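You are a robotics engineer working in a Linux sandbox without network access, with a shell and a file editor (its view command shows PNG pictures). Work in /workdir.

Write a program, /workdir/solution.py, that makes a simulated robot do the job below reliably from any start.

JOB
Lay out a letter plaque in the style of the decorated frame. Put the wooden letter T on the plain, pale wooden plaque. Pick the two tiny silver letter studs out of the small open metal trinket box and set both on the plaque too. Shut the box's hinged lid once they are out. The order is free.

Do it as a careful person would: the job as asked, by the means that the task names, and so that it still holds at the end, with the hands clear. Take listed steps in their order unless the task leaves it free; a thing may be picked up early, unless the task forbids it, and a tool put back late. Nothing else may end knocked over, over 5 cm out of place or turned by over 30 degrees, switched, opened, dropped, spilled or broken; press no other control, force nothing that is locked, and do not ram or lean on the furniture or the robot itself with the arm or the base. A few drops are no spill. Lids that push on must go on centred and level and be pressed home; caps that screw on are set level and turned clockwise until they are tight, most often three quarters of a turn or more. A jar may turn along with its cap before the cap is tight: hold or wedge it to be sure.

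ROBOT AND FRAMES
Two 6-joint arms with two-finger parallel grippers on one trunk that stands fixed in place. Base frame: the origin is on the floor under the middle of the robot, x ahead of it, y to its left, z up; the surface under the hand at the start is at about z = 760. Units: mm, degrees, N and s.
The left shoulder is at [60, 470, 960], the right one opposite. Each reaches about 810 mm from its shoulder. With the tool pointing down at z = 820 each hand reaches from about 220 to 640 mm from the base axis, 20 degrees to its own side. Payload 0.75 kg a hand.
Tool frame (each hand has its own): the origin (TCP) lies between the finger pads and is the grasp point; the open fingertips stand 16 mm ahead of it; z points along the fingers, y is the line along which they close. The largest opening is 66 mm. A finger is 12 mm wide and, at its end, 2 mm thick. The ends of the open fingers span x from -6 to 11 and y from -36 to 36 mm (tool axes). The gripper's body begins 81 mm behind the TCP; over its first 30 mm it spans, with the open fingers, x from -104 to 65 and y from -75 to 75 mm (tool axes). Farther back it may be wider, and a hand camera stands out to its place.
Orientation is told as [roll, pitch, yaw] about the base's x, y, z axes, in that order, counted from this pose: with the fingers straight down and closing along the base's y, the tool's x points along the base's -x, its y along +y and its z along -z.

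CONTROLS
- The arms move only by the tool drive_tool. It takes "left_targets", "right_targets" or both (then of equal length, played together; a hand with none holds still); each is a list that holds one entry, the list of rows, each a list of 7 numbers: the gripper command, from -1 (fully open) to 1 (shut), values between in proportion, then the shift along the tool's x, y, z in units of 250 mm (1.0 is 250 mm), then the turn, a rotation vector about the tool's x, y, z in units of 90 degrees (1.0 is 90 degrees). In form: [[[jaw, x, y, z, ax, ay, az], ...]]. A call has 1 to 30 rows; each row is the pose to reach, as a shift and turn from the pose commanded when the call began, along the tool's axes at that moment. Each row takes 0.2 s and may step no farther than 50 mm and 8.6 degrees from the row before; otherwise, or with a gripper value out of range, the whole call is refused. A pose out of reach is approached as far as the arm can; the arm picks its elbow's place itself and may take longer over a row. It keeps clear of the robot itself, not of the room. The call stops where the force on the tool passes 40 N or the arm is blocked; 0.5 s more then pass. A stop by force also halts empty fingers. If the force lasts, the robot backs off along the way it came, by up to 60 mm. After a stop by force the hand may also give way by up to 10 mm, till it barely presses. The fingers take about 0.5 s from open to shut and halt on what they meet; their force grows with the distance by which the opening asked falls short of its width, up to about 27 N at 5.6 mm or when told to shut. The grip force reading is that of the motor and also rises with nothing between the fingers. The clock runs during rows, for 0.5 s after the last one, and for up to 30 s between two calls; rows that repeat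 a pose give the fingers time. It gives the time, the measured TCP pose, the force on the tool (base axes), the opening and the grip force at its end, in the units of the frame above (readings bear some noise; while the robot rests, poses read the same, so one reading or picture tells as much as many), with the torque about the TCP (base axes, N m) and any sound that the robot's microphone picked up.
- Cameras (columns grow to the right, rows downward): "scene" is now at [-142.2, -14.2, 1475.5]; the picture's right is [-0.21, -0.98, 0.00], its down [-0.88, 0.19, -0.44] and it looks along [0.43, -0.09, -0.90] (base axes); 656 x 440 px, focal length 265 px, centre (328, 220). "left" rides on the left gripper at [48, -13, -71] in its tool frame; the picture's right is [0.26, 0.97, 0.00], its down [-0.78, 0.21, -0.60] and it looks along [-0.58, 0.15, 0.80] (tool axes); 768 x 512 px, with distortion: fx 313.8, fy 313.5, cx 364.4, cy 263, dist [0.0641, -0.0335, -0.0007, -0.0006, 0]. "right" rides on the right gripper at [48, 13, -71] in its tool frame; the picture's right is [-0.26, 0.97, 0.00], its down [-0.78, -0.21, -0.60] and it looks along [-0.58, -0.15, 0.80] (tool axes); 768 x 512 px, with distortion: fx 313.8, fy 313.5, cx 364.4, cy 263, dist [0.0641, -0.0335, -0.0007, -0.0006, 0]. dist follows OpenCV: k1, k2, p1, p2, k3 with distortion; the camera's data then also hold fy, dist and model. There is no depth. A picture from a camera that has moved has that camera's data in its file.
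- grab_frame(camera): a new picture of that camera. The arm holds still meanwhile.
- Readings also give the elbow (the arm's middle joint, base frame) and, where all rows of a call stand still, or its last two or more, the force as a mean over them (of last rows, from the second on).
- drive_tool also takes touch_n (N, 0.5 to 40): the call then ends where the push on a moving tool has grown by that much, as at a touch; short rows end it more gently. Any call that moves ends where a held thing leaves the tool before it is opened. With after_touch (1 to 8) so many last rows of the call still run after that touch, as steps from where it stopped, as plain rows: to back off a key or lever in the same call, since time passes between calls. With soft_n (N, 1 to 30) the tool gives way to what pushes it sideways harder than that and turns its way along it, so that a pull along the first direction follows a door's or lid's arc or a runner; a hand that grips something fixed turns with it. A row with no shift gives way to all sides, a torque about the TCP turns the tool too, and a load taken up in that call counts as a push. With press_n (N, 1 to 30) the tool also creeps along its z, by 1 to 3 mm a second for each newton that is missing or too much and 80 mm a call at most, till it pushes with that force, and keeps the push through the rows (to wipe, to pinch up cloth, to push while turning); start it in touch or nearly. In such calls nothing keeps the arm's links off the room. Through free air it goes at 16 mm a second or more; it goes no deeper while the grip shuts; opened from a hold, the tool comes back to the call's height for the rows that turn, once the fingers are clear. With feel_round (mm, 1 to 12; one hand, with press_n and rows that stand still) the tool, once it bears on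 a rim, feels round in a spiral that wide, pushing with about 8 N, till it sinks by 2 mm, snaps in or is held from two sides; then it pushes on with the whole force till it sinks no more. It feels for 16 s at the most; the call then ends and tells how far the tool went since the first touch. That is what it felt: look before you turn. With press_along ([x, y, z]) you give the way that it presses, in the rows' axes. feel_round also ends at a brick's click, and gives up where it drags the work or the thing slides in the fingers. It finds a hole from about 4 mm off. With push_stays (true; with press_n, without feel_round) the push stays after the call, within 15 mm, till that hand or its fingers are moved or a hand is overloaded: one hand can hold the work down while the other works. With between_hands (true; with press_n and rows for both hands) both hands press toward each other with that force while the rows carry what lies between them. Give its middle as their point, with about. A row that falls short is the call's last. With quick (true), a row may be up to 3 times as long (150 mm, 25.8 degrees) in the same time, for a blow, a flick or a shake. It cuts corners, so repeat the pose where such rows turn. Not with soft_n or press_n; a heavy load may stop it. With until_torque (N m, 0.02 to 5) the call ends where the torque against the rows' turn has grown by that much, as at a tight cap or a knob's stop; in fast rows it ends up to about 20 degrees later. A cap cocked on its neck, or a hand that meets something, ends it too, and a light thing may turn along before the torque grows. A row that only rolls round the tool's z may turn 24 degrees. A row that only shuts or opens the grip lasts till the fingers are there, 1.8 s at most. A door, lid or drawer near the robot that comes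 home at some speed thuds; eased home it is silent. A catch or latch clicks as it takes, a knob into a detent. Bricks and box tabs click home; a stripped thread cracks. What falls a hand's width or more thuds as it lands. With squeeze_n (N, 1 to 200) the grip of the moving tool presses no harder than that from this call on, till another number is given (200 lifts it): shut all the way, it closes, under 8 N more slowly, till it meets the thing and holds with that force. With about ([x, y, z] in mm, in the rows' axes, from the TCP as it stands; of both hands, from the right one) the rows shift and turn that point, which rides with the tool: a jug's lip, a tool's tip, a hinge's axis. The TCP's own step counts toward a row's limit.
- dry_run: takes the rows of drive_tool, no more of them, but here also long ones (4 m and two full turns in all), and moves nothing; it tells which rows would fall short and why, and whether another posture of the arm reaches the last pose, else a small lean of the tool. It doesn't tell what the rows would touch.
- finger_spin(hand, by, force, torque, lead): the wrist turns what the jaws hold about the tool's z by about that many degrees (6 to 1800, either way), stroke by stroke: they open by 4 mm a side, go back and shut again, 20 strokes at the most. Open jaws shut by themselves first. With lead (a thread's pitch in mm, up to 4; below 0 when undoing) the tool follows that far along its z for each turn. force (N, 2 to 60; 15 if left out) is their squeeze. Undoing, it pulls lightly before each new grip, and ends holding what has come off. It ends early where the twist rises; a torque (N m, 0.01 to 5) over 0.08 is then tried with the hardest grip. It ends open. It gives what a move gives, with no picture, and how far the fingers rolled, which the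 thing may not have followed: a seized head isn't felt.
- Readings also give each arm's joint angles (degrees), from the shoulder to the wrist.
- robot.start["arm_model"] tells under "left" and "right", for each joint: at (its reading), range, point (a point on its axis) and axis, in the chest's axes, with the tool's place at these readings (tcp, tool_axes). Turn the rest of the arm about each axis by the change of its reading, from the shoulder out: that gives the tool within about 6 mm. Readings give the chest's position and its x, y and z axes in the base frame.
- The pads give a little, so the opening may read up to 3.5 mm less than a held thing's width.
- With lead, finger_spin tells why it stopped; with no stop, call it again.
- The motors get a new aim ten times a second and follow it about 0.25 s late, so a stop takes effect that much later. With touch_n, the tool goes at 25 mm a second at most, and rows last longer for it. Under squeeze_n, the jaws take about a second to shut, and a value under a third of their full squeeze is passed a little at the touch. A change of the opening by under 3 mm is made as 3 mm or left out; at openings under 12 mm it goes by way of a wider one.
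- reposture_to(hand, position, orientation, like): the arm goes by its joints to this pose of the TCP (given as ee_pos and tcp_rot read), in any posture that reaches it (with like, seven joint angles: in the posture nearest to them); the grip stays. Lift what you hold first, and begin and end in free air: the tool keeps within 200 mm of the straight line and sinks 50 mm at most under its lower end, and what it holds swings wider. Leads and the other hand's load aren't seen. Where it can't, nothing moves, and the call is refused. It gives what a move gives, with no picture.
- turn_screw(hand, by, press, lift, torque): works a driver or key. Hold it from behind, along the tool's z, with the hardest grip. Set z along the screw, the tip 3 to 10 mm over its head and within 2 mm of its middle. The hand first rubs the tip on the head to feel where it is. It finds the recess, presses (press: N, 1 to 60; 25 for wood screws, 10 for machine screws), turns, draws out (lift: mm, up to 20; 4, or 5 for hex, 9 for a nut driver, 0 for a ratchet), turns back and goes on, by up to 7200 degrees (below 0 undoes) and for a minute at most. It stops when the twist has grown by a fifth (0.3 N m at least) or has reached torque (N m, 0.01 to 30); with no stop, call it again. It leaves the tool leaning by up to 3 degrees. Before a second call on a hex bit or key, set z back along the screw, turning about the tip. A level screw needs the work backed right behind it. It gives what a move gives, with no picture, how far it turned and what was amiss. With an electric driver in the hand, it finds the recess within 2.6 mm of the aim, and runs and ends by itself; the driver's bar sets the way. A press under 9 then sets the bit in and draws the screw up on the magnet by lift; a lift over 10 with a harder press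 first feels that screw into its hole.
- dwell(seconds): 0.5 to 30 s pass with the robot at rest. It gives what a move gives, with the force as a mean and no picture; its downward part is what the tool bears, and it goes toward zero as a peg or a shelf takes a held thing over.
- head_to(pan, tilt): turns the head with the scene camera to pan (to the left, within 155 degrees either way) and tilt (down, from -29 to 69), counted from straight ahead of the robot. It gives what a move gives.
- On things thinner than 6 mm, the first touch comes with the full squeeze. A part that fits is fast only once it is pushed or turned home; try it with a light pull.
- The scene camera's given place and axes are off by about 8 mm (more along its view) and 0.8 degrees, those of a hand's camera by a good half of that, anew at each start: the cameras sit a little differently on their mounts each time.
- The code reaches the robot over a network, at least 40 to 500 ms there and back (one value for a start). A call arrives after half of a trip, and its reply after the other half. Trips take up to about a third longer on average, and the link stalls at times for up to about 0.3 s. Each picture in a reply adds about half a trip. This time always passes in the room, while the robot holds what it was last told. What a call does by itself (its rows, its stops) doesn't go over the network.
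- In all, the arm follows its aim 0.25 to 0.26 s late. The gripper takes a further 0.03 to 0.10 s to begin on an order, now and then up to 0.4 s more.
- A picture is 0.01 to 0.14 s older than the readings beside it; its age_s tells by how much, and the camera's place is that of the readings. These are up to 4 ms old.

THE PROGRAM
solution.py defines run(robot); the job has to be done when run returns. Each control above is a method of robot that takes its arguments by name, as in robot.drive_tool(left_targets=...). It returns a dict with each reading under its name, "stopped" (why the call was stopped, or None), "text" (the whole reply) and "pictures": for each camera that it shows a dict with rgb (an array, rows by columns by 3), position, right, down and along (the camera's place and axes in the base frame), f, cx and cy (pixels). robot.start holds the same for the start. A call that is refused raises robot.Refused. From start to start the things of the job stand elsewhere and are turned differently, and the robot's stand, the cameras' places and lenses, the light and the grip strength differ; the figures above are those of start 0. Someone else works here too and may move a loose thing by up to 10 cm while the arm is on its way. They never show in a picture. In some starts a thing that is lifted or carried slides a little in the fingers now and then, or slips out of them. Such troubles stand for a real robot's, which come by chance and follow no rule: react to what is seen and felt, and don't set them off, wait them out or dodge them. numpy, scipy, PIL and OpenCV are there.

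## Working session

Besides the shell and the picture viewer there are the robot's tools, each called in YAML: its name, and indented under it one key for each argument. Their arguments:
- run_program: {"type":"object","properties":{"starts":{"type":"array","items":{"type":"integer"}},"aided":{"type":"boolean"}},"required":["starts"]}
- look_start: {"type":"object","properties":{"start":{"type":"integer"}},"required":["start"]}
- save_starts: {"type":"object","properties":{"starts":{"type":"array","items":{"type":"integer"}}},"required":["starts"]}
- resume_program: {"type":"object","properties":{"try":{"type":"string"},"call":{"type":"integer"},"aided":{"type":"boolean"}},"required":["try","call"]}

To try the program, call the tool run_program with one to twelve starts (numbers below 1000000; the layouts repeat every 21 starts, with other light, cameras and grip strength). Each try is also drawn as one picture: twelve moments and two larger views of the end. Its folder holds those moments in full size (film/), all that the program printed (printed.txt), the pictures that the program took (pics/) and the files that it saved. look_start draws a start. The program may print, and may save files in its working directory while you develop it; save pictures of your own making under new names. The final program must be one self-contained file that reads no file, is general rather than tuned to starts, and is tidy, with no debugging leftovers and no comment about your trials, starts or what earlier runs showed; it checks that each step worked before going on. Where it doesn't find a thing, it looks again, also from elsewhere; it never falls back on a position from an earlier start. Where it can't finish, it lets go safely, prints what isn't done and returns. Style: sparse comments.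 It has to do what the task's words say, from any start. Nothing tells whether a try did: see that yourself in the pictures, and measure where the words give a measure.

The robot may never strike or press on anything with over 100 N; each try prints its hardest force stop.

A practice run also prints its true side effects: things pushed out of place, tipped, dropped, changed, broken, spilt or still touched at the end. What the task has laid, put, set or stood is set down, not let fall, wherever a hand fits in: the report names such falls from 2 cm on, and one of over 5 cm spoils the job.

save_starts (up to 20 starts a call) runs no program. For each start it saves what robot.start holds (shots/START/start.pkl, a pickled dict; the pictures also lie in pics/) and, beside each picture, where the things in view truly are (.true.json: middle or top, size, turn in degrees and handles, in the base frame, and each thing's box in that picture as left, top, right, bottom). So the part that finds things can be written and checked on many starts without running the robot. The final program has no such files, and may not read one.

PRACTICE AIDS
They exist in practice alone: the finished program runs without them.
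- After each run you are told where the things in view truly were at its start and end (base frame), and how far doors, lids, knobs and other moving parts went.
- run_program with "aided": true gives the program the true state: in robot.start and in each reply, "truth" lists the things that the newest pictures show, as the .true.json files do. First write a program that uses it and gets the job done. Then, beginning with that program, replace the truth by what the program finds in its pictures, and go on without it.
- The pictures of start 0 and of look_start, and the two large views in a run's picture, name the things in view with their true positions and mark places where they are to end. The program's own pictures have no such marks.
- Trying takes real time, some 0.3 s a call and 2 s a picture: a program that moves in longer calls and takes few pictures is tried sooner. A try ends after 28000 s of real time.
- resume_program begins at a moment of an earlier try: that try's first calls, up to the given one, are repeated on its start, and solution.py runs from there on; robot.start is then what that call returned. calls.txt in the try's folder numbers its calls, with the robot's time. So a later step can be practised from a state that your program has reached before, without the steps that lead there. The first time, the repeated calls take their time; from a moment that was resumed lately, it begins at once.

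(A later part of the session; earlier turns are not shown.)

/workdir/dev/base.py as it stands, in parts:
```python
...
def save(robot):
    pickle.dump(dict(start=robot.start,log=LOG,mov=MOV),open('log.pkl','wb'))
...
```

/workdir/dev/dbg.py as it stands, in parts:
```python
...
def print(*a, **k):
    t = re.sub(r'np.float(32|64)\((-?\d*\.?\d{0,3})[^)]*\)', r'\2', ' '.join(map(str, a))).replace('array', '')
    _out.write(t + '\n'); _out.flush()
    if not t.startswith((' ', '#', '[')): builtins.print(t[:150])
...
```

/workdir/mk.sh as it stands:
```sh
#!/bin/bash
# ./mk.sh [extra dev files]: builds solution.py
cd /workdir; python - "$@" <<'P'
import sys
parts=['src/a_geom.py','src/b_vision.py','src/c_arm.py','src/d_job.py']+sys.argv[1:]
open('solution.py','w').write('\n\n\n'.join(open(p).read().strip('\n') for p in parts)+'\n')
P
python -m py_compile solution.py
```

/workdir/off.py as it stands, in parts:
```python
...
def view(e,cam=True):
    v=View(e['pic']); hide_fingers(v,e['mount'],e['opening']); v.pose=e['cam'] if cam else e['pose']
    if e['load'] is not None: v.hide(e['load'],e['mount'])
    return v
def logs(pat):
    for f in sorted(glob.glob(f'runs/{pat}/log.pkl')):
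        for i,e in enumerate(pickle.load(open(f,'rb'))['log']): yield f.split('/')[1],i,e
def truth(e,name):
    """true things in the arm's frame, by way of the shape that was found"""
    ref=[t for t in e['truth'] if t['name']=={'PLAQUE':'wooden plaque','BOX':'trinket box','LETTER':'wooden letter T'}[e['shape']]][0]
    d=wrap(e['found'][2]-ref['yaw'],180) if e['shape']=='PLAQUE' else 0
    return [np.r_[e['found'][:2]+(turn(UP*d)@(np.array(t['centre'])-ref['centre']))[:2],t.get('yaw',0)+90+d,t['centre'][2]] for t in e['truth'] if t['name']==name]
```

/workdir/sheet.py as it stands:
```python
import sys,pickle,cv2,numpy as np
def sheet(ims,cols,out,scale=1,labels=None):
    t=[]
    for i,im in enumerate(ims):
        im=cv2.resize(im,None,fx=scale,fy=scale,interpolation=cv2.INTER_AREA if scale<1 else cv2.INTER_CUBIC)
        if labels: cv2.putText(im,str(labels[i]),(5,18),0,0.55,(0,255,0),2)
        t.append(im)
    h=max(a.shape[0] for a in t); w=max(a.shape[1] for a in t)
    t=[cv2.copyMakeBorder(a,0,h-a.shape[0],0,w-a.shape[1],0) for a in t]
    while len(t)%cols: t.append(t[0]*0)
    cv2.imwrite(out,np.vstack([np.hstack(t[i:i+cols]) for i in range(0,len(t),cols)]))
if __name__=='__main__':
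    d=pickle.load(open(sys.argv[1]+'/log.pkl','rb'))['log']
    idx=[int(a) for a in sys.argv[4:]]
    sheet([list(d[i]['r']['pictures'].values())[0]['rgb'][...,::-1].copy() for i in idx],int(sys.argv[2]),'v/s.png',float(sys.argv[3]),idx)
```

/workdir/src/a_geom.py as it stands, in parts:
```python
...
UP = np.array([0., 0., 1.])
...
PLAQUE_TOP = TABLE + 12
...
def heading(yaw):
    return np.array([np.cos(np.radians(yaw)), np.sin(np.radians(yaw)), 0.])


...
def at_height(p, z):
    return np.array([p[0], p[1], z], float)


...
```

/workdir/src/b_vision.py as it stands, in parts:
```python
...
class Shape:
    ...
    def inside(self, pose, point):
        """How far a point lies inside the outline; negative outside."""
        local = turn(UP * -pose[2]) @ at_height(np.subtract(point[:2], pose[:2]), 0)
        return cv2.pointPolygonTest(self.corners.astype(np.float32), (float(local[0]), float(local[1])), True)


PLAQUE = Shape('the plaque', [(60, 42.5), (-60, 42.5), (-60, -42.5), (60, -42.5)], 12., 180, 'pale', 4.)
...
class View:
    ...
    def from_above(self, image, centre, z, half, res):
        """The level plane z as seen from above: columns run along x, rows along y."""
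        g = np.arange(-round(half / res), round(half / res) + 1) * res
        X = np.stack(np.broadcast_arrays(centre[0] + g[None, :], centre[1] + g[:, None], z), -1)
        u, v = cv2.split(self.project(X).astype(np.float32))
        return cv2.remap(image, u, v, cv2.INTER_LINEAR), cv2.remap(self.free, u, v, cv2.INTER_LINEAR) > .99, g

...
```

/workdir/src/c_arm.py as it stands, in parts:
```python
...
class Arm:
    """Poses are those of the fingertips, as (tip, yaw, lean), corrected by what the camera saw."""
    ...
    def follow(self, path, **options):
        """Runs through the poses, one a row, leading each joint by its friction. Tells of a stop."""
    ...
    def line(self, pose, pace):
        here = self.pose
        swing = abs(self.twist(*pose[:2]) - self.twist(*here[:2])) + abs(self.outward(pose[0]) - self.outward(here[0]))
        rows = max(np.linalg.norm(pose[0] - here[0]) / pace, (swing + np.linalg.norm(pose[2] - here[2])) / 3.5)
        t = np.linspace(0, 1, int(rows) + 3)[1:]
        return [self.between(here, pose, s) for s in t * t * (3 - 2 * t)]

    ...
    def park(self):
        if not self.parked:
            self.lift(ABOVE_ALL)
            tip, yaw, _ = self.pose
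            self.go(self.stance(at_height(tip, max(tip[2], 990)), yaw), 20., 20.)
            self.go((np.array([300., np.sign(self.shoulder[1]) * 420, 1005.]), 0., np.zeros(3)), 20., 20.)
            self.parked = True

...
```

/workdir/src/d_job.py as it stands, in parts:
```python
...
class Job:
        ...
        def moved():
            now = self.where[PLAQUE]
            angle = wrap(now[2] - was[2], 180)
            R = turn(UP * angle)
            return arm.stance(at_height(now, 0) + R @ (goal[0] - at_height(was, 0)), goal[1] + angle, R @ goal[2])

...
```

```bash
cd /workdir && ls runs | tail -12; ls runs/010_start12; cat runs/010_start12/dbg.txt | cut -c1-210
```

```text
006_start0
006_start3
007_start0
008_start0
008_start3
008_start8
009_start0
009_start12
010_start12
010_start15
010_start16
010_start2
calls.txt
dbg.txt
film
film.png
log.pkl
pics
printed.txt
solution.py
 mv l [381.8 164.5 990. ] 0 ln 0 err [-0.2  1.1  4. ] rot 0.4 w 66.0  t 2
 mv l [ 300.  420. 1005.] 0 ln 0 err [-0.8 -1.7  1.9] rot 1.3 w 66.0  t 7
 mv r [ 306.1 -174.7 1040.8] 0 ln 0 err [-0.8 -0.6  4.2] rot 0.6 w 66.0  t 8
 mv r [ 300. -420. 1005.] 0 ln 0 err [-0.9 -0.2  1. ] rot 0.8 w 66.0  t 14
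 grip 66.0 -> 66.0 0.1 [ 299.1 -420.2 1006. ]
 mv r [320.3  84.6 905. ] 64 ln 14 err [  2.8  -3.1 -15.8] rot 1.9 w 66.0  t 27
 mv r [320.3  84.6 905. ] 64 ln 14 err [-0.7 -0.1 -5.3] rot 0.5 w 66.0  t 28
#0 see PLAQUE [354.5 147.1  96.5 760. ] corr [-1.5 -1.2] 1.3 now [-1.5 -1.2  0. ] 1.3 sd [0.7 0.8 2.3]
 mv r [322.2  92.7 885. ] 64 ln 14 err [1.1 0.6 7. ] rot 0.7 w 66.0  t 31
#1 see PLAQUE [348.5 148.3  98.9 760. ] corr [0.2 0.1] -0.8 now [-1.2 -1.1  2.5] 0.4 sd [0.6 0.6 1.8]
 mv r [ 427.7 -122.7  885. ] 43 ln 0 err [-0.8  1.5 -2.6] rot 0.8 w 66.0  t 35
#2 see BOX [ 452.8 -103.9   23.3  760. ] corr [0.2 1.3] 0.9 now [-1.   0.1  2.5] 1.3 sd [0.9 0.9 1.2]
 lid (([ 452.8, -103.9,   68.3,  760. ]), 111.0, 0.552)
 grip 66.0 -> 66.0 0.2 [ 299.2  418.3 1006.9]
 mv r [ 426.5 -121.1  990. ] 43 ln 0 err [ 0.7 -1.9 -3. ] rot 0.4 w 66.0  t 38
 mv r [ 300. -420. 1005.] 0 ln 0 err [-2.2  0.8  5.5] rot 1.7 w 66.0  t 42
 mv l [331.3 161.4 905. ] -47 ln 0 err [ 0.8  3.8 -9. ] rot 1.5 w 66.0  t 48
 mv l [331.3 161.4 905. ] -47 ln 0 err [-1.  -0.8  3.2] rot 0.4 w 66.0  t 50
#3 see PLAQUE [346.5 145.2  97.7 760. ] corr [ 0.7 -0.7] -0.1 now [ 0.7 -0.7  0. ] -0.1 sd [0.9 1.2 1.2]
 mv l [321.4 161.2 885. ] -49 ln 0 err [ 0.3  0.3 -2.2] rot 0.5 w 66.0  t 52
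#4 see PLAQUE [346.7 145.3  99.2 760. ] corr [0.1 0.3] -0.1 now [ 0.8 -0.4  1.3] -0.2 sd [0.6 0.7 0.9]
 mv l [334.6 159.5 885. ] -47 ln 0 err [ 0.2 -0.1  2.5] rot 0.4 w 66.0  t 54
#5 see PLAQUE [359.8 144.1  99.1 760. ] corr [-0.1  0.1] -0.1 now [ 0.7 -0.3  1.3] -0.3 sd [0.5 0.6 0.7]
 mv l [475.3 203.6 885. ] -32 ln 0 err [-0.9  0.1 -4.6] rot 0.3 w 66.0  t 58
#6 see LETTER [503.5 195.4 252.3 760. ] corr [ 0.3 -0. ] -0.3 now [ 1.  -0.4  1.3] -0.6 sd [0.8 0.8 1.2]
 grip 36 -> 36.0 0.1 [474.3 203.9 880.5]
 mv l [503.5 195.4 885. ] 72 ln 0 err [-0.3  0.1 -1.3] rot 0.4 w 36.0  t 68
 mv l [503.5 195.4 815. ] 72 ln 0 err [-0.1 -0.4  0.3] rot 0.3 w 36.0  t 70
#7 see LETTER None corr [0. 0.] 0.0 now [ 1.  -0.4  1.3] -0.6 sd [1.3 1.3 2.1]
Trying again: the letter T is not where it was
 mv l [503.4 195.  885. ] 73 ln 0 err [0.5 0.3 1.1] rot 0.5 w 36.0  t 73
 grip 66.0 -> 66.0 0.1 [504.3 195.6 888.1]
 grip 66.0 -> 66.0 0.0 [ 297.8 -419.2 1010.5]
 mv l [334.4 159.6 885. ] -47 ln 0 err [-0.   0.4  0.8] rot 0.9 w 66.0  t 84
#8 see PLAQUE [359.5 144.2  99.1 760. ] corr [-0.4  0.1] 0.4 now [ 0.7 -0.3  1.3] -0.1 sd [0.6 0.8 1. ]
 mv l [473.4 203.9 885. ] -32 ln 0 err [-1.6 -0.8 -5.8] rot 0.7 w 66.0  t 87
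#9 see LETTER [549.3 275.5 248.4 760. ] corr [ 0.3 -0.1] -0.0 now [ 1.  -0.3  1.3] -0.1 sd [0.7 0.9 1.6]
 mv l [518.2 278.6 885. ] -22 ln 0 err [-0.7  0.2  0.3] rot 0.5 w 66.0  t 90
#10 see LETTER [549.4 275.9 248.4 760. ] corr [0.2 0.2] -0.2 now [ 1.2 -0.1  1.3] -0.3 sd [0.7 0.9 1.4]
 grip 36 -> 36.0 0.1 [518.  278.9 885.2]
 mv l [549.4 275.9 885. ] 68 ln 0 err [ 0.7  0.2 -0.7] rot 0.2 w 36.0  t 99
 mv l [549.4 275.9 815. ] 68 ln 0 err [ 0.3 -0.3  0.2] rot 0.2 w 36.0  t 101
#11 see LETTER [550.1 277.3 248.4 760. ] corr [-0.  -0.1] -0.8 now [ 1.2 -0.3  1.3] -1.1 sd [0.8 1.1 0.6]
 mv l [550.1 277.3 788. ] 68 ln 0 err [-0.2 -1.1  0.9] rot 0.3 w 36.0  t 103
#12 see LETTER [550.1 277.3 248.3 760. ] corr [-0.1  0. ] 0.1 now [ 1.1 -0.2  1.3] -1.0 sd [0.7 1.  0.4]
 mv l [550.1 277.3 778. ] 68 ln 0 err [-0.5 -0.6 -0.4] rot 0.2 w 36.0  t 105
 mv l [550.1 277.3 770.5] 68 ln 0 err [ 0.6 -0.1 -0.7] rot 0.3 w 36.0  t 107
 mv l [550.1 277.3 765.9] 68 ln 0 err [-1.   0.7  0.2] rot 0.3 w 36.0  t 108
 mv l [550.1 277.3 763.6] 68 ln 0 err [-0.7  1.8 -1.6] rot 0.3 w 36.0  t 109
 mv l [549.4 279.1 759.5] 68 ln 0 err [ 0.9 -0.5  0.8] rot 0.2 w 36.0  t 111
 mv l [550.3 278.6 757.8] 68 ln 0 err [ 1.2 -0.5  1.4] rot 0.3 w 36.4  t 112
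 mv l [551.6 278.1 756.7] 68 ln 0 err [ 0.2 -0.1  2.5] rot 0.3 w 36.4  t 114
 touch -0.8 xy [1.6 0.8]
 grip 0 -> 15.1 19.6 [550.4 278.  759. ]
 mv l [550.4 278.  797. ] 68 ln 0 err [ 1.   0.4 -3.2] rot 0.1 w 15.0  t 117
 mv l [359.5 144.2 797. ] 9 ln 0 err [1.7 0.6 1.5] rot 0.8 w 15.0  t 122
#13 see PLAQUE [361.7 145.9  99.2 760. ] corr [-0.2 -0.2] 1.1 now [ 0.9 -0.5  1.3] 0.1 sd [1.3 0.7 0.4]
 mv l [361.7 145.9 790.6] 9 ln 0 err [-1.8  1.1 -3. ] rot 0.6 w 15.0  t 124
 mv l [361.7 145.9 781.4] 9 ln 0 err [ 1.  -0.6  1.6] rot 0.3 w 15.0  t 126
 mv l [361.7 145.9 778.6] 9 ln 0 err [-0.5  1.3 -1.6] rot 0.3 w 15.0  t 127
 mv l [361.7 145.9 774.5] 9 ln 0 err [-0.8  0.9  0.4] rot 0.4 w 15.0  t 129
 mv l [360.9 146.9 772.4] 9 ln 0 err [ 1.4 -2.1  0.9] rot 0.5 w 15.1  t 130
 mv l [362.3 144.8 770.8] 9 ln 0 err [ 0.6 -0.7  2.5] rot 0.5 w 15.1  t 132
 mv l [362.9 144.1 770.8] 9 ln 0 err [ 0.6 -0.7  2.5] rot 0.3 w 15.0  t 133
 touch 1.3 xy [ 1.8 -2.5]
 grip 30 -> 30.0 0.1 [363.5 143.4 773.3]
 mv l [363.5 143.4 807. ] 9 ln 0 err [-0.7  0.1 -3.4] rot 0.4 w 30.0  t 137
 grip 66.0 -> 66.0 0.1 [363.4 143.3 804.3]
 mv l [363.4 143.3 885. ] 9 ln 0 err [-0.8  0.5 -0.5] rot 0.1 w 66.0  t 142
 mv l [336.2 161.3 885. ] -47 ln 0 err [ 0.2 -0.5  1.5] rot 0.6 w 66.0  t 146
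#14 see PLAQUE [359.8 144.3  99.1 760. ] corr [-0.1  0.1] -0.3 now [ 0.9 -0.3  1.3] -0.2 sd [0.6 0.7 0.9]
 mv l [336.4 160.8 990. ] -46 ln 0 err [-0.3  0.7 -0.4] rot 0.5 w 66.0  t 149
 mv l [ 300.  420. 1005.] 0 ln 0 err [-0.6  0.5  2.6] rot 1.1 w 66.0  t 153
 mv r [327.   90.2 885. ] 64 ln 14 err [  0.4  -3.5 -18. ] rot 2.2 w 66.0  t 160
 mv r [327.   90.2 885. ] 64 ln 14 err [-0.4 -1.5 -4.5] rot 0.6 w 66.0 stopped in row 3 (right hand): the force on the tool passed its limit  t 161
Trying again: stopped in row 3 (right hand): the force on the tool passed its limit at 40 N (the readings are from after the stop); the commanded pose is now the measured one
 grip 66.0 -> 66.0 0.0 [ 299.4  420.5 1007.6]
 grip 66.0 -> 66.0 0.0 [326.6  88.7 880.5]
 mv r [327.   90.2 885. ] 64 ln 14 err [ 0.1 -0.2 -2.8] rot 0.3 w 66.0  t 163
#15 see PLAQUE [354.4 145.1  98.5 760. ] corr [0.4 1.2] -2.2 now [-0.6  1.3  2.5] -0.9 sd [0.7 0.7 1.8]
 studs 772.0 [(([316.9,  83.6]), 0.116), (([302.9, 177.6]), 0.099), (([314.9,  94.6]), 0.086), (([303.9, 166.6]), 0.077)]
 mv r [ 430.6 -119.3  885. ] 43 ln 0 err [-0.4  2.2 -2. ] rot 0.7 w 66.0  t 168
#16 see BOX [ 450.5 -101.3   67.3  760. ] corr [ 0.5 -0.2] 2.2 now [-0.1  1.1  2.5] 1.2 sd [0.9 0.9 1.1]
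 lid (([ 450.5, -101.3,   67.3,  760. ]), 111.0, 0.571)
 studs 769.0 [(([446.5, -86.8]), 0.16), (([ 438.5, -111.8]), 0.126)]
 grip 21 -> 20.8 0.1 [ 430.3 -118.4  885.2]
 mv r [446.5 -86.8 885. ] 85 ln 0 err [ 0.2 -1.  -0.5] rot 0.2 w 20.8  t 174
 mv r [446.5 -86.8 817. ] 85 ln 0 err [0.9 1.7 0.9] rot 0.3 w 20.8  t 176
#17 see BOX [ 450.3 -101.2   67.2  760. ] corr [0.8 0.1] -0.8 now [0.7 1.2 2.6] 0.4 sd [0.9 0.9 0.4]
 studs 769.0 [(([446.5, -86.8]), 0.185)]
 mv r [446.5 -86.8 795. ] 85 ln 0 err [0.2 0.1 1.3] rot 0.1 w 20.8  t 178
#18 see BOX [ 450.6 -101.6   67.1  760. ] corr [0.1 0.1] -0.4 now [0.8 1.3 2.6] -0.0 sd [0.7 0.7 0.3]
 studs 769.0 [(([446.5, -87.3]), 0.182)]
 mv r [446.5 -87.3 785. ] 85 ln 0 err [-0.5  0.1 -0.7] rot 0.2 w 20.8  t 180
 mv r [446.5 -87.3 778.2] 85 ln 0 err [-0.6 -0.   0.5] rot 0.2 w 20.8  t 181
 mv r [446.5 -87.3 774.8] 85 ln 0 err [ 0.1 -0.5 -2.5] rot 0.3 w 20.8  t 182
 mv r [446.5 -87.3 769.8] 85 ln 0 err [0.2 0.1 0.2] rot 0.2 w 20.8  t 184
 mv r [446.7 -87.2 767.5] 85 ln 0 err [0.9 0.6 1.7] rot 0.5 w 20.8  t 185
 mv r [447.6 -86.7 766.6] 85 ln 0 err [-0.  -0.2  2.5] rot 0.1 w 21.0  t 187
 touch 0.2 xy [1.  0.4]
 grip 0 -> 11.7 20.5 [447.7 -86.6 769.1]
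 mv r [447.7 -86.6 797. ] 85 ln 0 err [-1.5 -1.4 -6.4] rot 0.9 w 11.7  t 191
 mv r [373.5 -55.5 797. ] 62 ln 0 err [ 1.8 -0.3  3. ] rot 0.8 w 11.7  t 194
 mv r [371.  115.3 797. ] 62 ln 22 err [ 0.8 -1.5 -1.3] rot 0.4 w 11.7  t 198
#20 see PLAQUE [358.9 144.1  99.  760. ] corr [-2.3 -1.6] -0.6 now [-1.5 -0.2  2.5] -0.6 sd [0.8 0.8 0.6]
 mv r [375.8 114.4 786.1] 63 ln 20 err [-0.6 -0.4 -0.2] rot 0.2 w 11.7  t 200
 mv r [375.8 114.4 780.3] 63 ln 20 err [ 0.5  0.8 -0.3] rot 0.2 w 11.7  t 202
 mv r [375.8 114.4 776.8] 63 ln 20 err [ 0.5 -0.4 -1.7] rot 0.2 w 11.7 stopped in row 3 (right hand): the force on the tool passed its limit  t 203
Trying again: the hand was blocked
 grip 66.0 -> 66.0 0.0 [ 299.4  420.5 1007.6]
 mv r [376.2 114.  772.6] 63 ln 20 err [0.2 1.5 1.7] rot 0.5 w 11.5  t 205
 mv r [376.5 115.5 771.8] 63 ln 20 err [ 0.3 -0.8  2.9] rot 0.1 w 11.5  t 206
 touch 2.7 xy [0.5 0.7]
 grip 24 -> 23.6 0.1 [376.8 115.  775.5]
 mv r [376.8 115.  885. ] 63 ln 24 err [ -0.5  -1.2 -92.5] rot 3.8 w 23.6 stopped in row 4 (right hand): the force on the tool passed its limit  t 210
Traceback (most recent call last):
  File "solution.py", line 882, in achieve
    if step():
       ~~~~^^
  File "solution.py", line 844, in lay_stud
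    self.set_down(arm, release, STUD_RADIUS, 21)
    ~~~~~~~~~~~~~^^^^^^^^^^^^^^^^^^^^^^^^^^^^^^^
  File "solution.py", line 719, in set_down
    arm.touch(moved())
    ~~~~~~~~~^^^^^^^^^
  File "solution.py", line 924, in touch
    r = t0(self, pose, *a, **k)
  File "solution.py", line 549, in touch
    raise Failed('the hand was blocked')
<run_path>.Failed: the hand was blocked

During handling of the above exception, another exception occurred:

Traceback (most recent call last):
  File "solution.py", line 947, in run
    _run(robot)
    ~~~~^^^^^^^
  File "solution.py", line 895, in run
    print(job.achieve(job.lay_letter, 6), job.achieve(job.lay_stud, 9), job.achieve(job.shut_lid, 4))
                                          ~~~~~~~~~~~^^^^^^^^^^^^^^^^^
  File "solution.py", line 886, in achieve
    self.let_go()
    ~~~~~~~~~~~^^
  File "solution.py", line 875, in let_go
    arm.lift(ABOVE_ALL)
    ~~~~~~~~^^^^^^^^^^^
  File "solution.py", line 531, in lift
    self.go(self.stance(at_height(tip, z), yaw, lean))
    ~~~~~~~^^^^^^^^^^^^^^^^^^^^^^^^^^^^^^^^^^^^^^^^^^^
  File "solution.py", line 524, in go
    raise Failed(stop)
<run_path>.Failed: stopped in row 4 (right hand): the force on the tool passed its limit at 40 N (the readings are from after the stop); the commanded pose is now the measured one
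```

```bash
cd /workdir && head -5 runs/010_start12/calls.txt | cut -c1-300; tail -25 runs/010_start12/calls.txt | cut -c1-250; cat runs/010_start12/printed.txt | tail -30 | cut -c1-300; python - <<'P'
import pickle, numpy as np
np.set_printoptions(suppress=True, precision=1, linewidth=200)
for s in (15,2,16,12):
    d=pickle.load(open(f'runs/010_start{s}/log.pkl','rb'))
    print('start',s)
    last={}
    for i,e in enumerate(d['log']):
        for t in e['truth'] or []:
            n=t['name']; p=np.array(t.get('middle',t.get('top')))
            if n not in last or np.linalg.norm(p-last[n])>1.0:
                print('  #',i,e['side'],e.get('shape'),n,p,t.get('turn'))
                last[n]=p
P
```

```text
1 1.7 s drive_tool
2 6.7 s drive_tool
3 8.1 s drive_tool
4 13.8 s drive_tool
5 15.3 s head_to
85 169.9 s drive_tool
86 173.7 s drive_tool
87 175.7 s drive_tool
88 175.9 s grab_frame
89 177.7 s drive_tool
90 178.0 s grab_frame
91 179.5 s drive_tool
92 181.1 s drive_tool
93 182.5 s drive_tool
94 183.8 s drive_tool
95 185.2 s drive_tool
96 186.6 s drive_tool
97 186.8 s grab_frame
98 188.8 s drive_tool
99 190.6 s drive_tool
100 194.1 s drive_tool
101 198.3 s drive_tool
102 198.6 s grab_frame
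103 200.3 s drive_tool
104 201.9 s drive_tool
105 203.4 s drive_tool
106 204.8 s drive_tool
107 206.2 s drive_tool
108 208.0 s drive_tool
109 209.5 s drive_tool
    r = t0(self, pose, *a, **k)
  File "solution.py", line 549, in touch
    raise Failed('the hand was blocked')
<run_path>.Failed: the hand was blocked

During handling of the above exception, another exception occurred:

Traceback (most recent call last):
  File "solution.py", line 947, in run
    _run(robot)
    ~~~~^^^^^^^
  File "solution.py", line 895, in run
    print(job.achieve(job.lay_letter, 6), job.achieve(job.lay_stud, 9), job.achieve(job.shut_lid, 4))
                                          ~~~~~~~~~~~^^^^^^^^^^^^^^^^^
  File "solution.py", line 886, in achieve
    self.let_go()
    ~~~~~~~~~~~^^
  File "solution.py", line 875, in let_go
    arm.lift(ABOVE_ALL)
    ~~~~~~~~^^^^^^^^^^^
  File "solution.py", line 531, in lift
    self.go(self.stance(at_height(tip, z), yaw, lean))
    ~~~~~~~^^^^^^^^^^^^^^^^^^^^^^^^^^^^^^^^^^^^^^^^^^^
  File "solution.py", line 524, in go
    raise Failed(stop)
<run_path>.Failed: stopped in row 4 (right hand): the force on the tool passed its limit at 40 N (the readings are from after the stop); the commanded pose is now the measured one
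start 15
  # 0 right PLAQUE wooden letter T None None
  # 0 right PLAQUE wooden plaque None None
  # 0 right PLAQUE letter stud None NoneTraceback (most recent call last):
  File "<stdin>", line 10, in <module>
TypeError: unsupported operand type(s) for -: 'NoneType' and 'NoneType'
```

```bash
cd /workdir && cat off.py; python - <<'P'
import pickle, numpy as np
d=pickle.load(open(f'runs/010_start15/log.pkl','rb'))
for t in d['log'][2]['truth']: print(t)
P
```

```text
import pickle,sys,glob,time
exec(open('src/a_geom.py').read()+open('src/b_vision.py').read())
from sheet import sheet
np.set_printoptions(suppress=True,precision=2,linewidth=200)
def view(e,cam=True):
    v=View(e['pic']); hide_fingers(v,e['mount'],e['opening']); v.pose=e['cam'] if cam else e['pose']
    if e['load'] is not None: v.hide(e['load'],e['mount'])
    return v
def logs(pat):
    for f in sorted(glob.glob(f'runs/{pat}/log.pkl')):
        for i,e in enumerate(pickle.load(open(f,'rb'))['log']): yield f.split('/')[1],i,e
def truth(e,name):
    """true things in the arm's frame, by way of the shape that was found"""
    ref=[t for t in e['truth'] if t['name']=={'PLAQUE':'wooden plaque','BOX':'trinket box','LETTER':'wooden letter T'}[e['shape']]][0]
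    d=wrap(e['found'][2]-ref['yaw'],180) if e['shape']=='PLAQUE' else 0
    return [np.r_[e['found'][:2]+(turn(UP*d)@(np.array(t['centre'])-ref['centre']))[:2],t.get('yaw',0)+90+d,t['centre'][2]] for t in e['truth'] if t['name']==name]
{'name': 'wooden letter T', 'centre': [378.0, 199.0, 764.0], 'size': [50.0, 70.0, 8.0], 'yaw': -63.0, 'tilt': 0, 'foot_top_z': [760.0, 768.0]}
{'name': 'wooden plaque', 'centre': [294.0, -77.0, 766.0], 'size': [120.0, 85.0, 12.0], 'yaw': 116.0, 'tilt': 0, 'foot_top_z': [760.0, 772.0]}
{'name': 'letter stud', 'centre': [386.0, -186.0, 771.0], 'size': [13.0, 13.0, 4.0], 'yaw': -90.0, 'tilt': 0, 'foot_top_z': [769.0, 772.0]}
{'name': 'letter stud', 'centre': [378.0, -211.0, 771.0], 'size': [13.0, 13.0, 4.0], 'yaw': -90.0, 'tilt': 0, 'foot_top_z': [769.0, 772.0]}
{'name': 'trinket box lid', 'centre': [409.0, -155.0, 816.0], 'handles': [[412.0, -147.0, 814.0]], 'moves': 'turns', 'axis': [-0.92, 0.38, 0.0], 'pivot': [404.0, -166.0, 781.0], 'now': 105.0, 'shut_open': [0.0, 105.0]}
{'name': 'trinket box', 'centre': [390.0, -200.0, 770.0], 'size': [76.0, 76.0, 20.0], 'yaw': -90.0, 'tilt': 0, 'foot_top_z': [760.0, 780.0]}
{'name': 'chipboard scrap', 'centre': [490.0, -251.0, 761.0], 'size': [42.0, 15.0, 2.0], 'yaw': -65.0, 'tilt': 0, 'foot_top_z': [760.0, 762.0]}
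{'name': 'chipboard scrap', 'centre': [482.0, -379.0, 761.0], 'size': [42.0, 15.0, 2.0], 'yaw': -20.0, 'tilt': 0, 'foot_top_z': [760.0, 762.0]}
{'name': 'self-adhesive rose', 'centre': [590.0, -285.0, 766.0], 'size': [27.0, 27.0, 10.0], 'yaw': -53.0, 'tilt': 0, 'foot_top_z': [761.0, 771.0]}
{'name': 'self-adhesive rose', 'centre': [570.0, -330.0, 766.0], 'size': [23.0, 23.0, 11.0], 'yaw': -16.0, 'tilt': 0, 'foot_top_z': [761.0, 771.0]}
{'name': 'waxed backing card', 'centre': [580.0, -307.0, 760.0], 'size': [100.0, 60.0, 1.0], 'yaw': -98.0, 'tilt': 0, 'foot_top_z': [760.0, 761.0]}
{'name': 'hole press lever', 'centre': [516.0, -460.0, 895.0], 'handles': [[489.0, -460.0, 918.0]], 'moves': 'turns', 'axis': [0.0, -1.0, 0.0], 'pivot': [607.0, -460.0, 854.0], 'now': -0.0, 'shut_open': [0.0, 30.0]}
{'name': 'pink craft mat', 'centre': [608.0, -50.0, 761.0], 'size': [292.0, 198.0, 2.0], 'yaw': -103.0, 'tilt': 0, 'foot_top_z': [760.0, 762.0]}
{'name': 'rubber stamp', 'centre': [500.0, 390.0, 774.0], 'size': [54.0, 28.0, 29.0], 'yaw': -90.0, 'tilt': 0, 'foot_top_z': [760.0, 789.0]}
{'name': 'sequin pot lid', 'centre': [643.0, -98.0, 778.0], 'size': [22.0, 22.0, 2.0], 'yaw': -90.0, 'tilt': 0, 'foot_top_z': [777.0, 779.0]}
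{'name': 'hole press pin', 'centre': [565.0, -460.0, 830.0], 'moves': 'slides', 'axis': [0.0, 0.0, -1.0], 'now': -0.0, 'shut_open': [0.0, 22.0]}
```

```bash
cd /workdir && cat > moved.py <<'P'
import pickle, numpy as np, sys, glob
np.set_printoptions(suppress=True, precision=1, linewidth=200)
for f in sorted(glob.glob(f'runs/{sys.argv[1]}/log.pkl')):
    d=pickle.load(open(f,'rb'))
    print(f)
    last={}
    for i,e in enumerate(d['log']):
        for t in e['truth'] or []:
            n=t['name']
            if n not in ('wooden plaque','trinket box'): continue
            p=np.array(t['centre']+[t['yaw']])
            if n not in last or np.linalg.norm(p-last[n])>1.5:
                print('  #',i,e['side'],e.get('shape'),n,p)
                last[n]=p
P
python moved.py '010_*'; grep -n -A200 '^#2[0-9] see BOX' runs/010_start15/dbg.txt | tail -42 | cut -c1-200
```

```text
runs/010_start12/log.pkl
  # 0 right PLAQUE wooden plaque [349. 147. 766.  99.]
  # 0 right PLAQUE trinket box [ 440. -100.  770.  -90.]
  # 20 right PLAQUE trinket box [ 444. -100.  770.  -91.]
runs/010_start15/log.pkl
  # 0 right PLAQUE wooden plaque [294. -77. 766. 116.]
  # 0 right PLAQUE trinket box [ 390. -200.  770.  -90.]
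  # 10 left PLAQUE wooden plaque [292. -73. 766. 115.]
  # 16 right PLAQUE trinket box [ 392. -199.  770.  -91.]
  # 17 right PLAQUE wooden plaque [290. -71. 766. 115.]
  # 22 right PLAQUE trinket box [ 395. -201.  770.  -91.]
  # 23 right PLAQUE wooden plaque [289. -69. 766. 115.]
  # 25 right None trinket box [ 398. -199.  770.  -91.]
runs/010_start16/log.pkl
  # 0 right PLAQUE wooden plaque [406.  15. 766. 166.]
  # 0 right PLAQUE trinket box [ 440. -100.  770.  -90.]
  # 22 right PLAQUE trinket box [ 445. -100.  770.  -90.]
  # 23 right PLAQUE wooden plaque [403.  16. 766. 166.]
  # 28 right PLAQUE trinket box [ 447. -102.  770.  -89.]
  # 29 right PLAQUE wooden plaque [405.  16. 766. 166.]
runs/010_start2/log.pkl
  # 0 right PLAQUE wooden plaque [481.  24. 766.  55.]
  # 0 right PLAQUE trinket box [ 490. -200.  770.  -90.]
  # 10 left PLAQUE wooden plaque [483.  26. 766.  55.]
  # 16 right PLAQUE trinket box [ 495. -200.  770.  -90.]
  # 21 right None trinket box [ 494. -199.  770.  -92.]
  # 22 right PLAQUE trinket box [ 497. -201.  770.  -91.]
  # 25 right None trinket box [ 500. -199.  770.  -90.]
125- grip 0 -> 11.5 32.4 [ 372.  -211.7  769.7]
126- mv r [ 372.  -211.7  797. ] 40 ln 0 err [-0.3 -1.2 -1.3] rot 0.5 w 11.5  t 197
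127- mv r [ 274.8 -105.7  797. ] 29 ln 0 err [ 0.3 -2.1 -4.3] rot 0.8 w 11.5  t 201
128-#22 see PLAQUE [282.5 -77.8 113.7 760. ] corr [0.6 0.5] 0.2 now [ 0.7 -2.5  2.3] 0.9 sd [0.9 0.5 0.6]
129- mv r [ 277.5 -106.2  784.5] 28 ln 0 err [ 0.4 -0.1  1.1] rot 0.4 w 11.5  t 202
130- mv r [ 277.5 -106.2  780.2] 28 ln 0 err [0.8 1.8 1.5] rot 0.5 w 11.5  t 204
131- mv r [ 277.5 -106.2  777.8] 28 ln 0 err [-1.4 -1.8 -1.4] rot 0.3 w 11.5  t 205
132- mv r [ 277.5 -106.2  773.9] 28 ln 0 err [ 1.   0.4 -0.1] rot 0.4 w 11.5  t 206
133- mv r [ 278.5 -105.9  771.3] 28 ln 0 err [-0.6  0.9  1. ] rot 0.3 w 11.5  t 208
134- mv r [ 277.9 -105.   769.8] 28 ln 0 err [0.4 0.3 2.4] rot 0.1 w 11.5  t 209
135- mv r [ 278.2 -104.7  769.7] 28 ln 0 err [0.2 0.1 2.5] rot 0.2 w 11.5  t 210
136- touch 0.2 xy [1.  1.7]
137- grip 21 -> 21.1 0.0 [ 279.3 -104.4  772.2]
138- mv r [ 279.3 -104.4  807. ] 28 ln 0 err [-1.  -1.4 -4.2] rot 0.4 w 21.6  t 214
139- grip 66.0 -> 65.9 0.0 [ 278.8 -104.8  803.8]
140- mv r [ 278.8 -104.8  885. ] 28 ln 0 err [-1.4 -0.3 -0.7] rot 0.2 w 65.9  t 218
141- mv r [269.  -99.5 885. ] 60 ln 0 err [ 2.2 -0.4  2.9] rot 0.3 w 65.9  t 221
142-#23 see PLAQUE [277.3 -75.6 114.3 760. ] corr [-1.  -0.1] 0.5 now [-0.2 -2.6  2.3] 1.4 sd [0.8 0.6 0.8]
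143- studs 772.0 [(([ 270.3, -102.6]), 0.137), (([283.3, -41.1]), 0.132), (([296.8, -69.1]), 0.132), (([ 255.8, -141.6]), 0.116)]
144- mv r [ 367.4 -217.3  885. ] 39 ln 0 err [-1.5  0.7 -1.3] rot 0.5 w 65.9  t 224
145:#24 see BOX [ 384.4 -201.1   65.6  760. ] corr [0.2 0.1] 0.4 now [-0.1 -2.5  2.3] 1.7 sd [0.9 0.8 1. ]
146- lid (([ 384.4, -201.1,   65.6,  760. ]), 111.0, 0.492)
147- grip 0 -> 0.0 24.5 [ 365.9 -216.9  884. ]
148- mv r [ 415.4 -132.9  885. ] 66 ln 0 err [-0.5 -0.9 -6.2] rot 0.9 w 0.0  t 229
149- mv r [ 415.4 -132.9  830.8] 66 ln 0 err [-0.   1.6  1.2] rot 0.3 w 0.0  t 231
150- mv r [ 410.6 -143.4  833.9] 66 ln 0 err [0.6 0.5 0.9] rot 0.2 w 0.0  t 233
151- mv r [ 377.2 -217.1  802.8] 66 ln 0 err [-0.6 -0.3 -0.3] rot 0.3 w 0.0  t 239
152- mv r [ 375.6 -220.4  795.5] 66 ln 0 err [1.  0.4 0. ] rot 0.3 w 0.0  t 240
153- mv r [ 375.6 -220.4  791.3] 66 ln 0 err [ 0.4 -0.9 -0.1] rot 0.2 w 0.0  t 242
154- mv r [ 375.6 -220.4  788.7] 66 ln 0 err [-0.6  0.3  0. ] rot 0.1 w 0.0  t 243
155- mv r [ 375.6 -220.4  786.2] 66 ln 0 err [0.3 0.9 2.6] rot 0.4 w 0.0  t 244
156- mv r [ 375.9 -219.5  786.3] 66 ln 0 err [1.5 0.7 2.3] rot 0.4 w 0.0  t 246
157- mv r [ 377.4 -218.7  786.1] 66 ln 0 err [0.2 0.1 2.5] rot 0.3 w 0.0  t 247
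158- mv r [ 377.6 -218.7  786.1] 66 ln 0 err [0.9 0.7 2.6] rot 0.3 w 0.0  t 248
159- touch 3.7 xy [2.8 2.5]
160- mv r [ 378.4 -218.   885. ] 66 ln 0 err [-2.1 -1.5 -8.3] rot 0.7 w 0.0  t 251
161- grip 66.0 -> 65.9 0.0 [ 376.8 -219.6  878.4]
162- mv r [ 376.8 -219.6  885. ] 66 ln 0 err [-0.2 -0.4 -1.9] rot 0.3 w 65.9  t 254
163- mv r [ 366.7 -215.4  885. ] 40 ln 0 err [-0.8  1.4  1.9] rot 0.6 w 65.9  t 257
164-True True True
165- mv r [ 366. -214.  990.] 40 ln 0 err [-0.2 -0.  -1.4] rot 0.4 w 65.9  t 260
166- mv r [ 300. -420. 1005.] 0 ln 0 err [0.4 0.6 2.9] rot 1.2 w 65.9  t 263
```

```bash
cd /workdir
cat > dev/e_force.py <<'E'
def run(robot):
    np.set_printoptions(suppress=True, precision=1, linewidth=200)
    job = Job(robot)
    job.left.park(); job.right.park()
    for arm, az in ((job.right, 55), (job.left, -50)):
        for reach in (530, 555, 570, 585):
            out = heading(az); side = np.cross(UP, out)
            lean = 20 * np.cross(out, UP)
            base = at_height(arm.shoulder, 900) + out * (np.sqrt(reach**2 - 143**2) + 216 * np.sin(np.radians(20)))
            Arm.REACH = 999
            res = []
            arm.follow(arm.line((base, az, lean), 20.))
            for d in (UP * -25, 0 * UP, -out * 25, 0 * UP, UP * 4, UP * -4, out * 4 + UP * 4, -out * 4 + UP * 8, out * 4 - UP * 4):
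                stop = arm.follow(arm.line((base + d, az, lean), 12.))
                f = np.array(arm.reply[arm.side + '_wrist_force'])
                res.append(('STOP' if stop else '') + '%.0f' % np.linalg.norm(f))
            print(arm.side, reach, *res)
        arm.follow(arm.line((base - out * 150 + UP * 100, az, lean * 0), 20.))
        arm.park()
E
./mk.sh dev/e_force.py
```

```text
(no output)
```

run_program:
  starts: [12,1,2]
  aided: true

```text
start 12: the program ran to its end; ended at 166 s after 90 calls; force stops 1, the hardest at 40 N; side effects: none; picture: runs/011_start12/film.png
truly, at the start (base frame, mm): wooden letter T middle [491.0, 198.0, 764.0], turned 162.0 degrees; wooden plaque middle [349.0, 147.0, 766.0], turned 99.0 degrees; letter stud middle [436.0, -86.0, 771.0], turned -90.0 degrees; letter stud middle [428.0, -111.0, 771.0], turned -90.0 degrees; trinket box lid middle [459.0, -55.0, 816.0], turned to 105.0 degrees (shut 0.0, open 105.0); chipboard scrap middle [601.0, 289.0, 761.0], turned -105.0 degrees; middle desk drawer middle [431.0, 50.0, 653.0], slid to 0.0 (shut 0.0, open 320.0); trinket box middle [440.0, -100.0, 770.0], turned -90.0 degrees; ink pad middle [590.0, 380.0, 768.0], turned -90.0 degrees; pink craft mat middle [658.0, 50.0, 761.0], turned -103.0 degrees; hole press lever middle [566.0, -360.0, 895.0], turned to -0.0 degrees (shut 0.0, open 30.0); chipboard scrap middle [666.0, 303.0, 761.0], turned -40.0 degrees; chipboard scrap middle [540.0, -151.0, 761.0], turned -65.0 degrees; chipboard scrap middle [532.0, -280.0, 761.0], turned -20.0 degrees; sequin pot lid middle [693.0, 2.0, 778.0], turned -90.0 degrees; rubber stamp middle [550.0, 490.0, 774.0], turned -90.0 degrees
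truly, at the end (base frame, mm): wooden letter T middle [491.0, 198.0, 764.0], turned 162.0 degrees; wooden plaque middle [349.0, 147.0, 766.0], turned 99.0 degrees; letter stud middle [436.0, -86.0, 771.0], turned -90.0 degrees; letter stud middle [428.0, -111.0, 771.0], turned -90.0 degrees; trinket box lid middle [459.0, -55.0, 816.0], turned to 105.0 degrees (shut 0.0, open 105.0); hole press lever middle [566.0, -360.0, 895.0], turned to -0.0 degrees (shut 0.0, open 30.0); rubber stamp middle [550.0, 490.0, 774.0], turned -90.0 degrees; embosser crank middle [543.0, -640.0, 872.0], turned to 0.0 degrees (shut 0.0, open 720.0); hole press pin middle [615.0, -360.0, 830.0], slid to -0.0 (shut 0.0, open 22.0); ink pad middle [590.0, 380.0, 768.0], turned -90.0 degrees; chipboard scrap middle [532.0, -280.0, 761.0], turned -20.0 degrees; rubber stamp middle [605.0, 490.0, 774.0], turned -85.0 degrees; right desk drawer middle [431.0, -500.0, 653.0], slid to 0.0 (shut 0.0, open 320.0); hole press middle [602.0, -360.0, 810.0], turned -90.0 degrees; chipboard scrap middle [601.0, 289.0, 761.0], turned -105.0 degrees; embosser bed middle [625.0, -578.0, 798.0], slid to 0.0 (shut 0.0, open 120.0)
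truly, parts that move: trinket box lid turns from 0 (shut) to 105 (open) degrees: 105 at the start, 105 to 105 on the way, 105 at the end; middle desk drawer slides from 0 (shut) to 320 (open) mm: 0 at the start, 0 to 0 on the way, 0 at the end; hole press lever turns from 0 (shut) to 30 (open) degrees: -0 at the start, -0 to -0 on the way, -0 at the end; hole press pin slides from 0 (shut) to 22 (open) mm: -0 at the start, -0 to -0 on the way, -0 at the end; left desk drawer slides from 0 (shut) to 320 (open) mm: 0 at the start, 0 to 0 on the way, 0 at the end; right desk drawer slides from 0 (shut) to 320 (open) mm: 0 at the start, 0 to 0 on the way, 0 at the end; embosser bed slides from 0 (shut) to 120 (open) mm: 0 at the start, 0 to 0 on the way, 0 at the end; roller yoke slides from 0 (shut) to 3 (open) mm: -0 at the start, -0 to -0 on the way, -0 at the end
right 530 21 10 26 25 9 9 25 29 23
right 555 10 10 29 29 30 9 30 33 30
right 570 9 11 30 32 29 11 21 30 33
right 585 10 13 36 37 17 41 39 STOP36 38
left 530 23 10 22 23 8 7 23 25 21
left 555 8 9 25 25 12 6 27 29 24
left 570 7 10 27 29 6 34 30 32 29
left 585 5 8 30 33 5 37 34 36 34

start 1: the program ran to its end; ended at 165 s after 90 calls; force stops 0; side effects: none; picture: runs/011_start1/film.png
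truly, at the start (base frame, mm): wooden letter T middle [451.0, 223.0, 764.0], turned 140.0 degrees; wooden plaque middle [440.0, -68.0, 766.0], turned -131.0 degrees; letter stud middle [486.0, -186.0, 771.0], turned -90.0 degrees; letter stud middle [478.0, -211.0, 771.0], turned -90.0 degrees; trinket box lid middle [509.0, -155.0, 816.0], turned to 105.0 degrees (shut 0.0, open 105.0); trinket box middle [490.0, -200.0, 770.0], turned -90.0 degrees; hole press lever middle [616.0, -460.0, 895.0], turned to -0.0 degrees (shut 0.0, open 30.0); chipboard scrap middle [590.0, -251.0, 761.0], turned -65.0 degrees; chipboard scrap middle [582.0, -380.0, 761.0], turned -20.0 degrees; hole press pin middle [665.0, -460.0, 830.0], slid to -0.0 (shut 0.0, open 22.0); self-adhesive rose middle [670.0, -330.0, 766.0], turned -16.0 degrees; middle desk drawer middle [481.0, -50.0, 653.0], slid to 0.0 (shut 0.0, open 320.0); waxed backing card middle [680.0, -308.0, 760.0], turned -98.0 degrees; self-adhesive rose middle [690.0, -285.0, 766.0], turned -53.0 degrees; hole press middle [652.0, -460.0, 810.0], turned -90.0 degrees; chipboard scrap middle [651.0, 189.0, 761.0], turned -105.0 degrees
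truly, at the end (base frame, mm): wooden letter T middle [451.0, 223.0, 764.0], turned 140.0 degrees; wooden plaque middle [440.0, -68.0, 766.0], turned -131.0 degrees; letter stud middle [486.0, -186.0, 771.0], turned -90.0 degrees; letter stud middle [478.0, -211.0, 771.0], turned -90.0 degrees; trinket box lid middle [509.0, -155.0, 816.0], turned to 105.0 degrees (shut 0.0, open 105.0); hole press lever middle [616.0, -460.0, 895.0], turned to -0.0 degrees (shut 0.0, open 30.0); chipboard scrap middle [582.0, -380.0, 761.0], turned -20.0 degrees; trinket box middle [490.0, -200.0, 770.0], turned -90.0 degrees; rubber stamp middle [600.0, 390.0, 774.0], turned -90.0 degrees; hole press pin middle [665.0, -460.0, 830.0], slid to -0.0 (shut 0.0, open 22.0); left desk drawer middle [482.0, 500.0, 653.0], slid to 0.0 (shut 0.0, open 320.0); chipboard scrap middle [590.0, -251.0, 761.0], turned -65.0 degrees; rubber stamp middle [655.0, 390.0, 774.0], turned -85.0 degrees; ink pad middle [640.0, 280.0, 768.0], turned -90.0 degrees; hole press middle [652.0, -460.0, 810.0], turned -90.0 degrees; right desk drawer middle [481.0, -600.0, 653.0], slid to 0.0 (shut 0.0, open 320.0)
truly, parts that move: trinket box lid turns from 0 (shut) to 105 (open) degrees: 105 at the start, 105 to 105 on the way, 105 at the end; hole press lever turns from 0 (shut) to 30 (open) degrees: -0 at the start, -0 to -0 on the way, -0 at the end; hole press pin slides from 0 (shut) to 22 (open) mm: -0 at the start, -0 to -0 on the way, -0 at the end; middle desk drawer slides from 0 (shut) to 320 (open) mm: 0 at the start, 0 to 0 on the way, 0 at the end; left desk drawer slides from 0 (shut) to 320 (open) mm: 0 at the start, 0 to 0 on the way, 0 at the end; right desk drawer slides from 0 (shut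) to 320 (open) mm: 0 at the start, 0 to 0 on the way, 0 at the end
right 530 7 9 24 23 19 6 20 27 21
right 555 7 9 27 26 26 8 26 31 26
right 570 9 10 29 29 14 33 30 34 30
right 585 6 8 19 34 34 22 35 39 34
left 530 8 9 23 22 22 8 23 25 22
left 555 7 9 26 26 17 9 27 29 23
left 570 4 9 27 29 8 9 29 32 26
left 585 35 14 31 32 32 16 34 37 33

start 2: the program ran to its end; ended at 157 s after 90 calls; force stops 0; side effects: none; picture: runs/011_start2/film.png
truly, at the start (base frame, mm): wooden letter T middle [451.0, 180.0, 764.0], turned 6.0 degrees; wooden plaque middle [481.0, 24.0, 766.0], turned 55.0 degrees; letter stud middle [486.0, -186.0, 771.0], turned -90.0 degrees; letter stud middle [478.0, -211.0, 771.0], turned -90.0 degrees; trinket box lid middle [509.0, -155.0, 816.0], turned to 105.0 degrees (shut 0.0, open 105.0); trinket box middle [490.0, -200.0, 770.0], turned -90.0 degrees; hole press lever middle [616.0, -460.0, 895.0], turned to -0.0 degrees (shut 0.0, open 30.0); chipboard scrap middle [590.0, -251.0, 761.0], turned -65.0 degrees; chipboard scrap middle [582.0, -380.0, 761.0], turned -20.0 degrees; middle desk drawer middle [481.0, -50.0, 653.0], slid to 0.0 (shut 0.0, open 320.0); chipboard scrap middle [651.0, 189.0, 761.0], turned -105.0 degrees; self-adhesive rose middle [670.0, -330.0, 766.0], turned -16.0 degrees; hole press pin middle [665.0, -460.0, 830.0], slid to -0.0 (shut 0.0, open 22.0); ink pad middle [640.0, 280.0, 768.0], turned -90.0 degrees; waxed backing card middle [680.0, -308.0, 760.0], turned -98.0 degrees; self-adhesive rose middle [690.0, -285.0, 766.0], turned -53.0 degrees
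truly, at the end (base frame, mm): wooden letter T middle [451.0, 180.0, 764.0], turned 6.0 degrees; wooden plaque middle [481.0, 24.0, 766.0], turned 55.0 degrees; letter stud middle [486.0, -186.0, 771.0], turned -90.0 degrees; letter stud middle [478.0, -211.0, 771.0], turned -90.0 degrees; trinket box lid middle [509.0, -155.0, 816.0], turned to 105.0 degrees (shut 0.0, open 105.0); hole press lever middle [616.0, -460.0, 895.0], turned to -0.0 degrees (shut 0.0, open 30.0); trinket box middle [490.0, -200.0, 770.0], turned -90.0 degrees; chipboard scrap middle [582.0, -380.0, 761.0], turned -20.0 degrees; rubber stamp middle [600.0, 390.0, 774.0], turned -90.0 degrees; hole press pin middle [665.0, -460.0, 830.0], slid to -0.0 (shut 0.0, open 22.0); left desk drawer middle [482.0, 500.0, 653.0], slid to 0.0 (shut 0.0, open 320.0); chipboard scrap middle [590.0, -251.0, 761.0], turned -65.0 degrees; rubber stamp middle [655.0, 390.0, 774.0], turned -85.0 degrees; ink pad middle [640.0, 280.0, 768.0], turned -90.0 degrees; hole press middle [652.0, -460.0, 810.0], turned -90.0 degrees; right desk drawer middle [481.0, -600.0, 653.0], slid to 0.0 (shut 0.0, open 320.0)
truly, parts that move: trinket box lid turns from 0 (shut) to 105 (open) degrees: 105 at the start, 105 to 105 on the way, 105 at the end; hole press lever turns from 0 (shut) to 30 (open) degrees: -0 at the start, -0 to -0 on the way, -0 at the end; middle desk drawer slides from 0 (shut) to 320 (open) mm: 0 at the start, 0 to 0 on the way, 0 at the end; hole press pin slides from 0 (shut) to 22 (open) mm: -0 at the start, -0 to -0 on the way, -0 at the end; left desk drawer slides from 0 (shut) to 320 (open) mm: 0 at the start, 0 to 0 on the way, 0 at the end; right desk drawer slides from 0 (shut) to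 320 (open) mm: 0 at the start, 0 to 0 on the way, 0 at the end
right 530 25 9 23 23 22 8 25 25 22
right 555 8 9 26 27 17 9 27 30 25
right 570 8 9 29 29 30 4 31 33 28
right 585 8 9 32 34 20 38 9 37 34
left 530 25 8 24 22 22 8 23 26 20
left 555 7 9 25 25 24 9 27 29 24
left 570 7 16 28 30 20 20 30 31 29
left 585 6 8 31 32 18 38 35 38 9
```

```bash
cd /workdir
cat sheet.py; cat > a15.py <<'E'
from off import *
ims=[]
for r,i,e in logs(sys.argv[1]):
    if e.get('shape')=='PLAQUE' and e['found'] is not None and e['load'] is None and e['side']=='right':
        st=[s for s in truth(e,'letter stud') if PLAQUE.inside(e['found'],s)>0]
        if not st: continue
        v=view(e); rgb,free,g=v.from_above(v.rgb,e['found'],PLAQUE_TOP+2.5,70,.35)
        im=np.clip(rgb,0,255).astype(np.uint8).copy()
        cv2.putText(im,f'{r} #{i}',(3,14),0,.45,(0,0,255),1)
        ims.append(im[::1])
print(len(ims))
from PIL import Image
n=4; H=ims[0].shape[0]
S=np.zeros((H*((len(ims)+n-1)//n),H*n,3),np.uint8)
for k,im in enumerate(ims): S[k//n*H:k//n*H+H,k%n*H:k%n*H+H]=im
Image.fromarray(S).save('v/s.png')
E
python a15.py '0[01][09]_*'
```

```text
import sys,pickle,cv2,numpy as np
def sheet(ims,cols,out,scale=1,labels=None):
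    t=[]
    for i,im in enumerate(ims):
        im=cv2.resize(im,None,fx=scale,fy=scale,interpolation=cv2.INTER_AREA if scale<1 else cv2.INTER_CUBIC)
        if labels: cv2.putText(im,str(labels[i]),(5,18),0,0.55,(0,255,0),2)
        t.append(im)
    h=max(a.shape[0] for a in t); w=max(a.shape[1] for a in t)
    t=[cv2.copyMakeBorder(a,0,h-a.shape[0],0,w-a.shape[1],0) for a in t]
    while len(t)%cols: t.append(t[0]*0)
    cv2.imwrite(out,np.vstack([np.hstack(t[i:i+cols]) for i in range(0,len(t),cols)]))
if __name__=='__main__':
    d=pickle.load(open(sys.argv[1]+'/log.pkl','rb'))['log']
    idx=[int(a) for a in sys.argv[4:]]
    sheet([list(d[i]['r']['pictures'].values())[0]['rgb'][...,::-1].copy() for i in idx],int(sys.argv[2]),'v/s.png',float(sys.argv[3]),idx)
8
```

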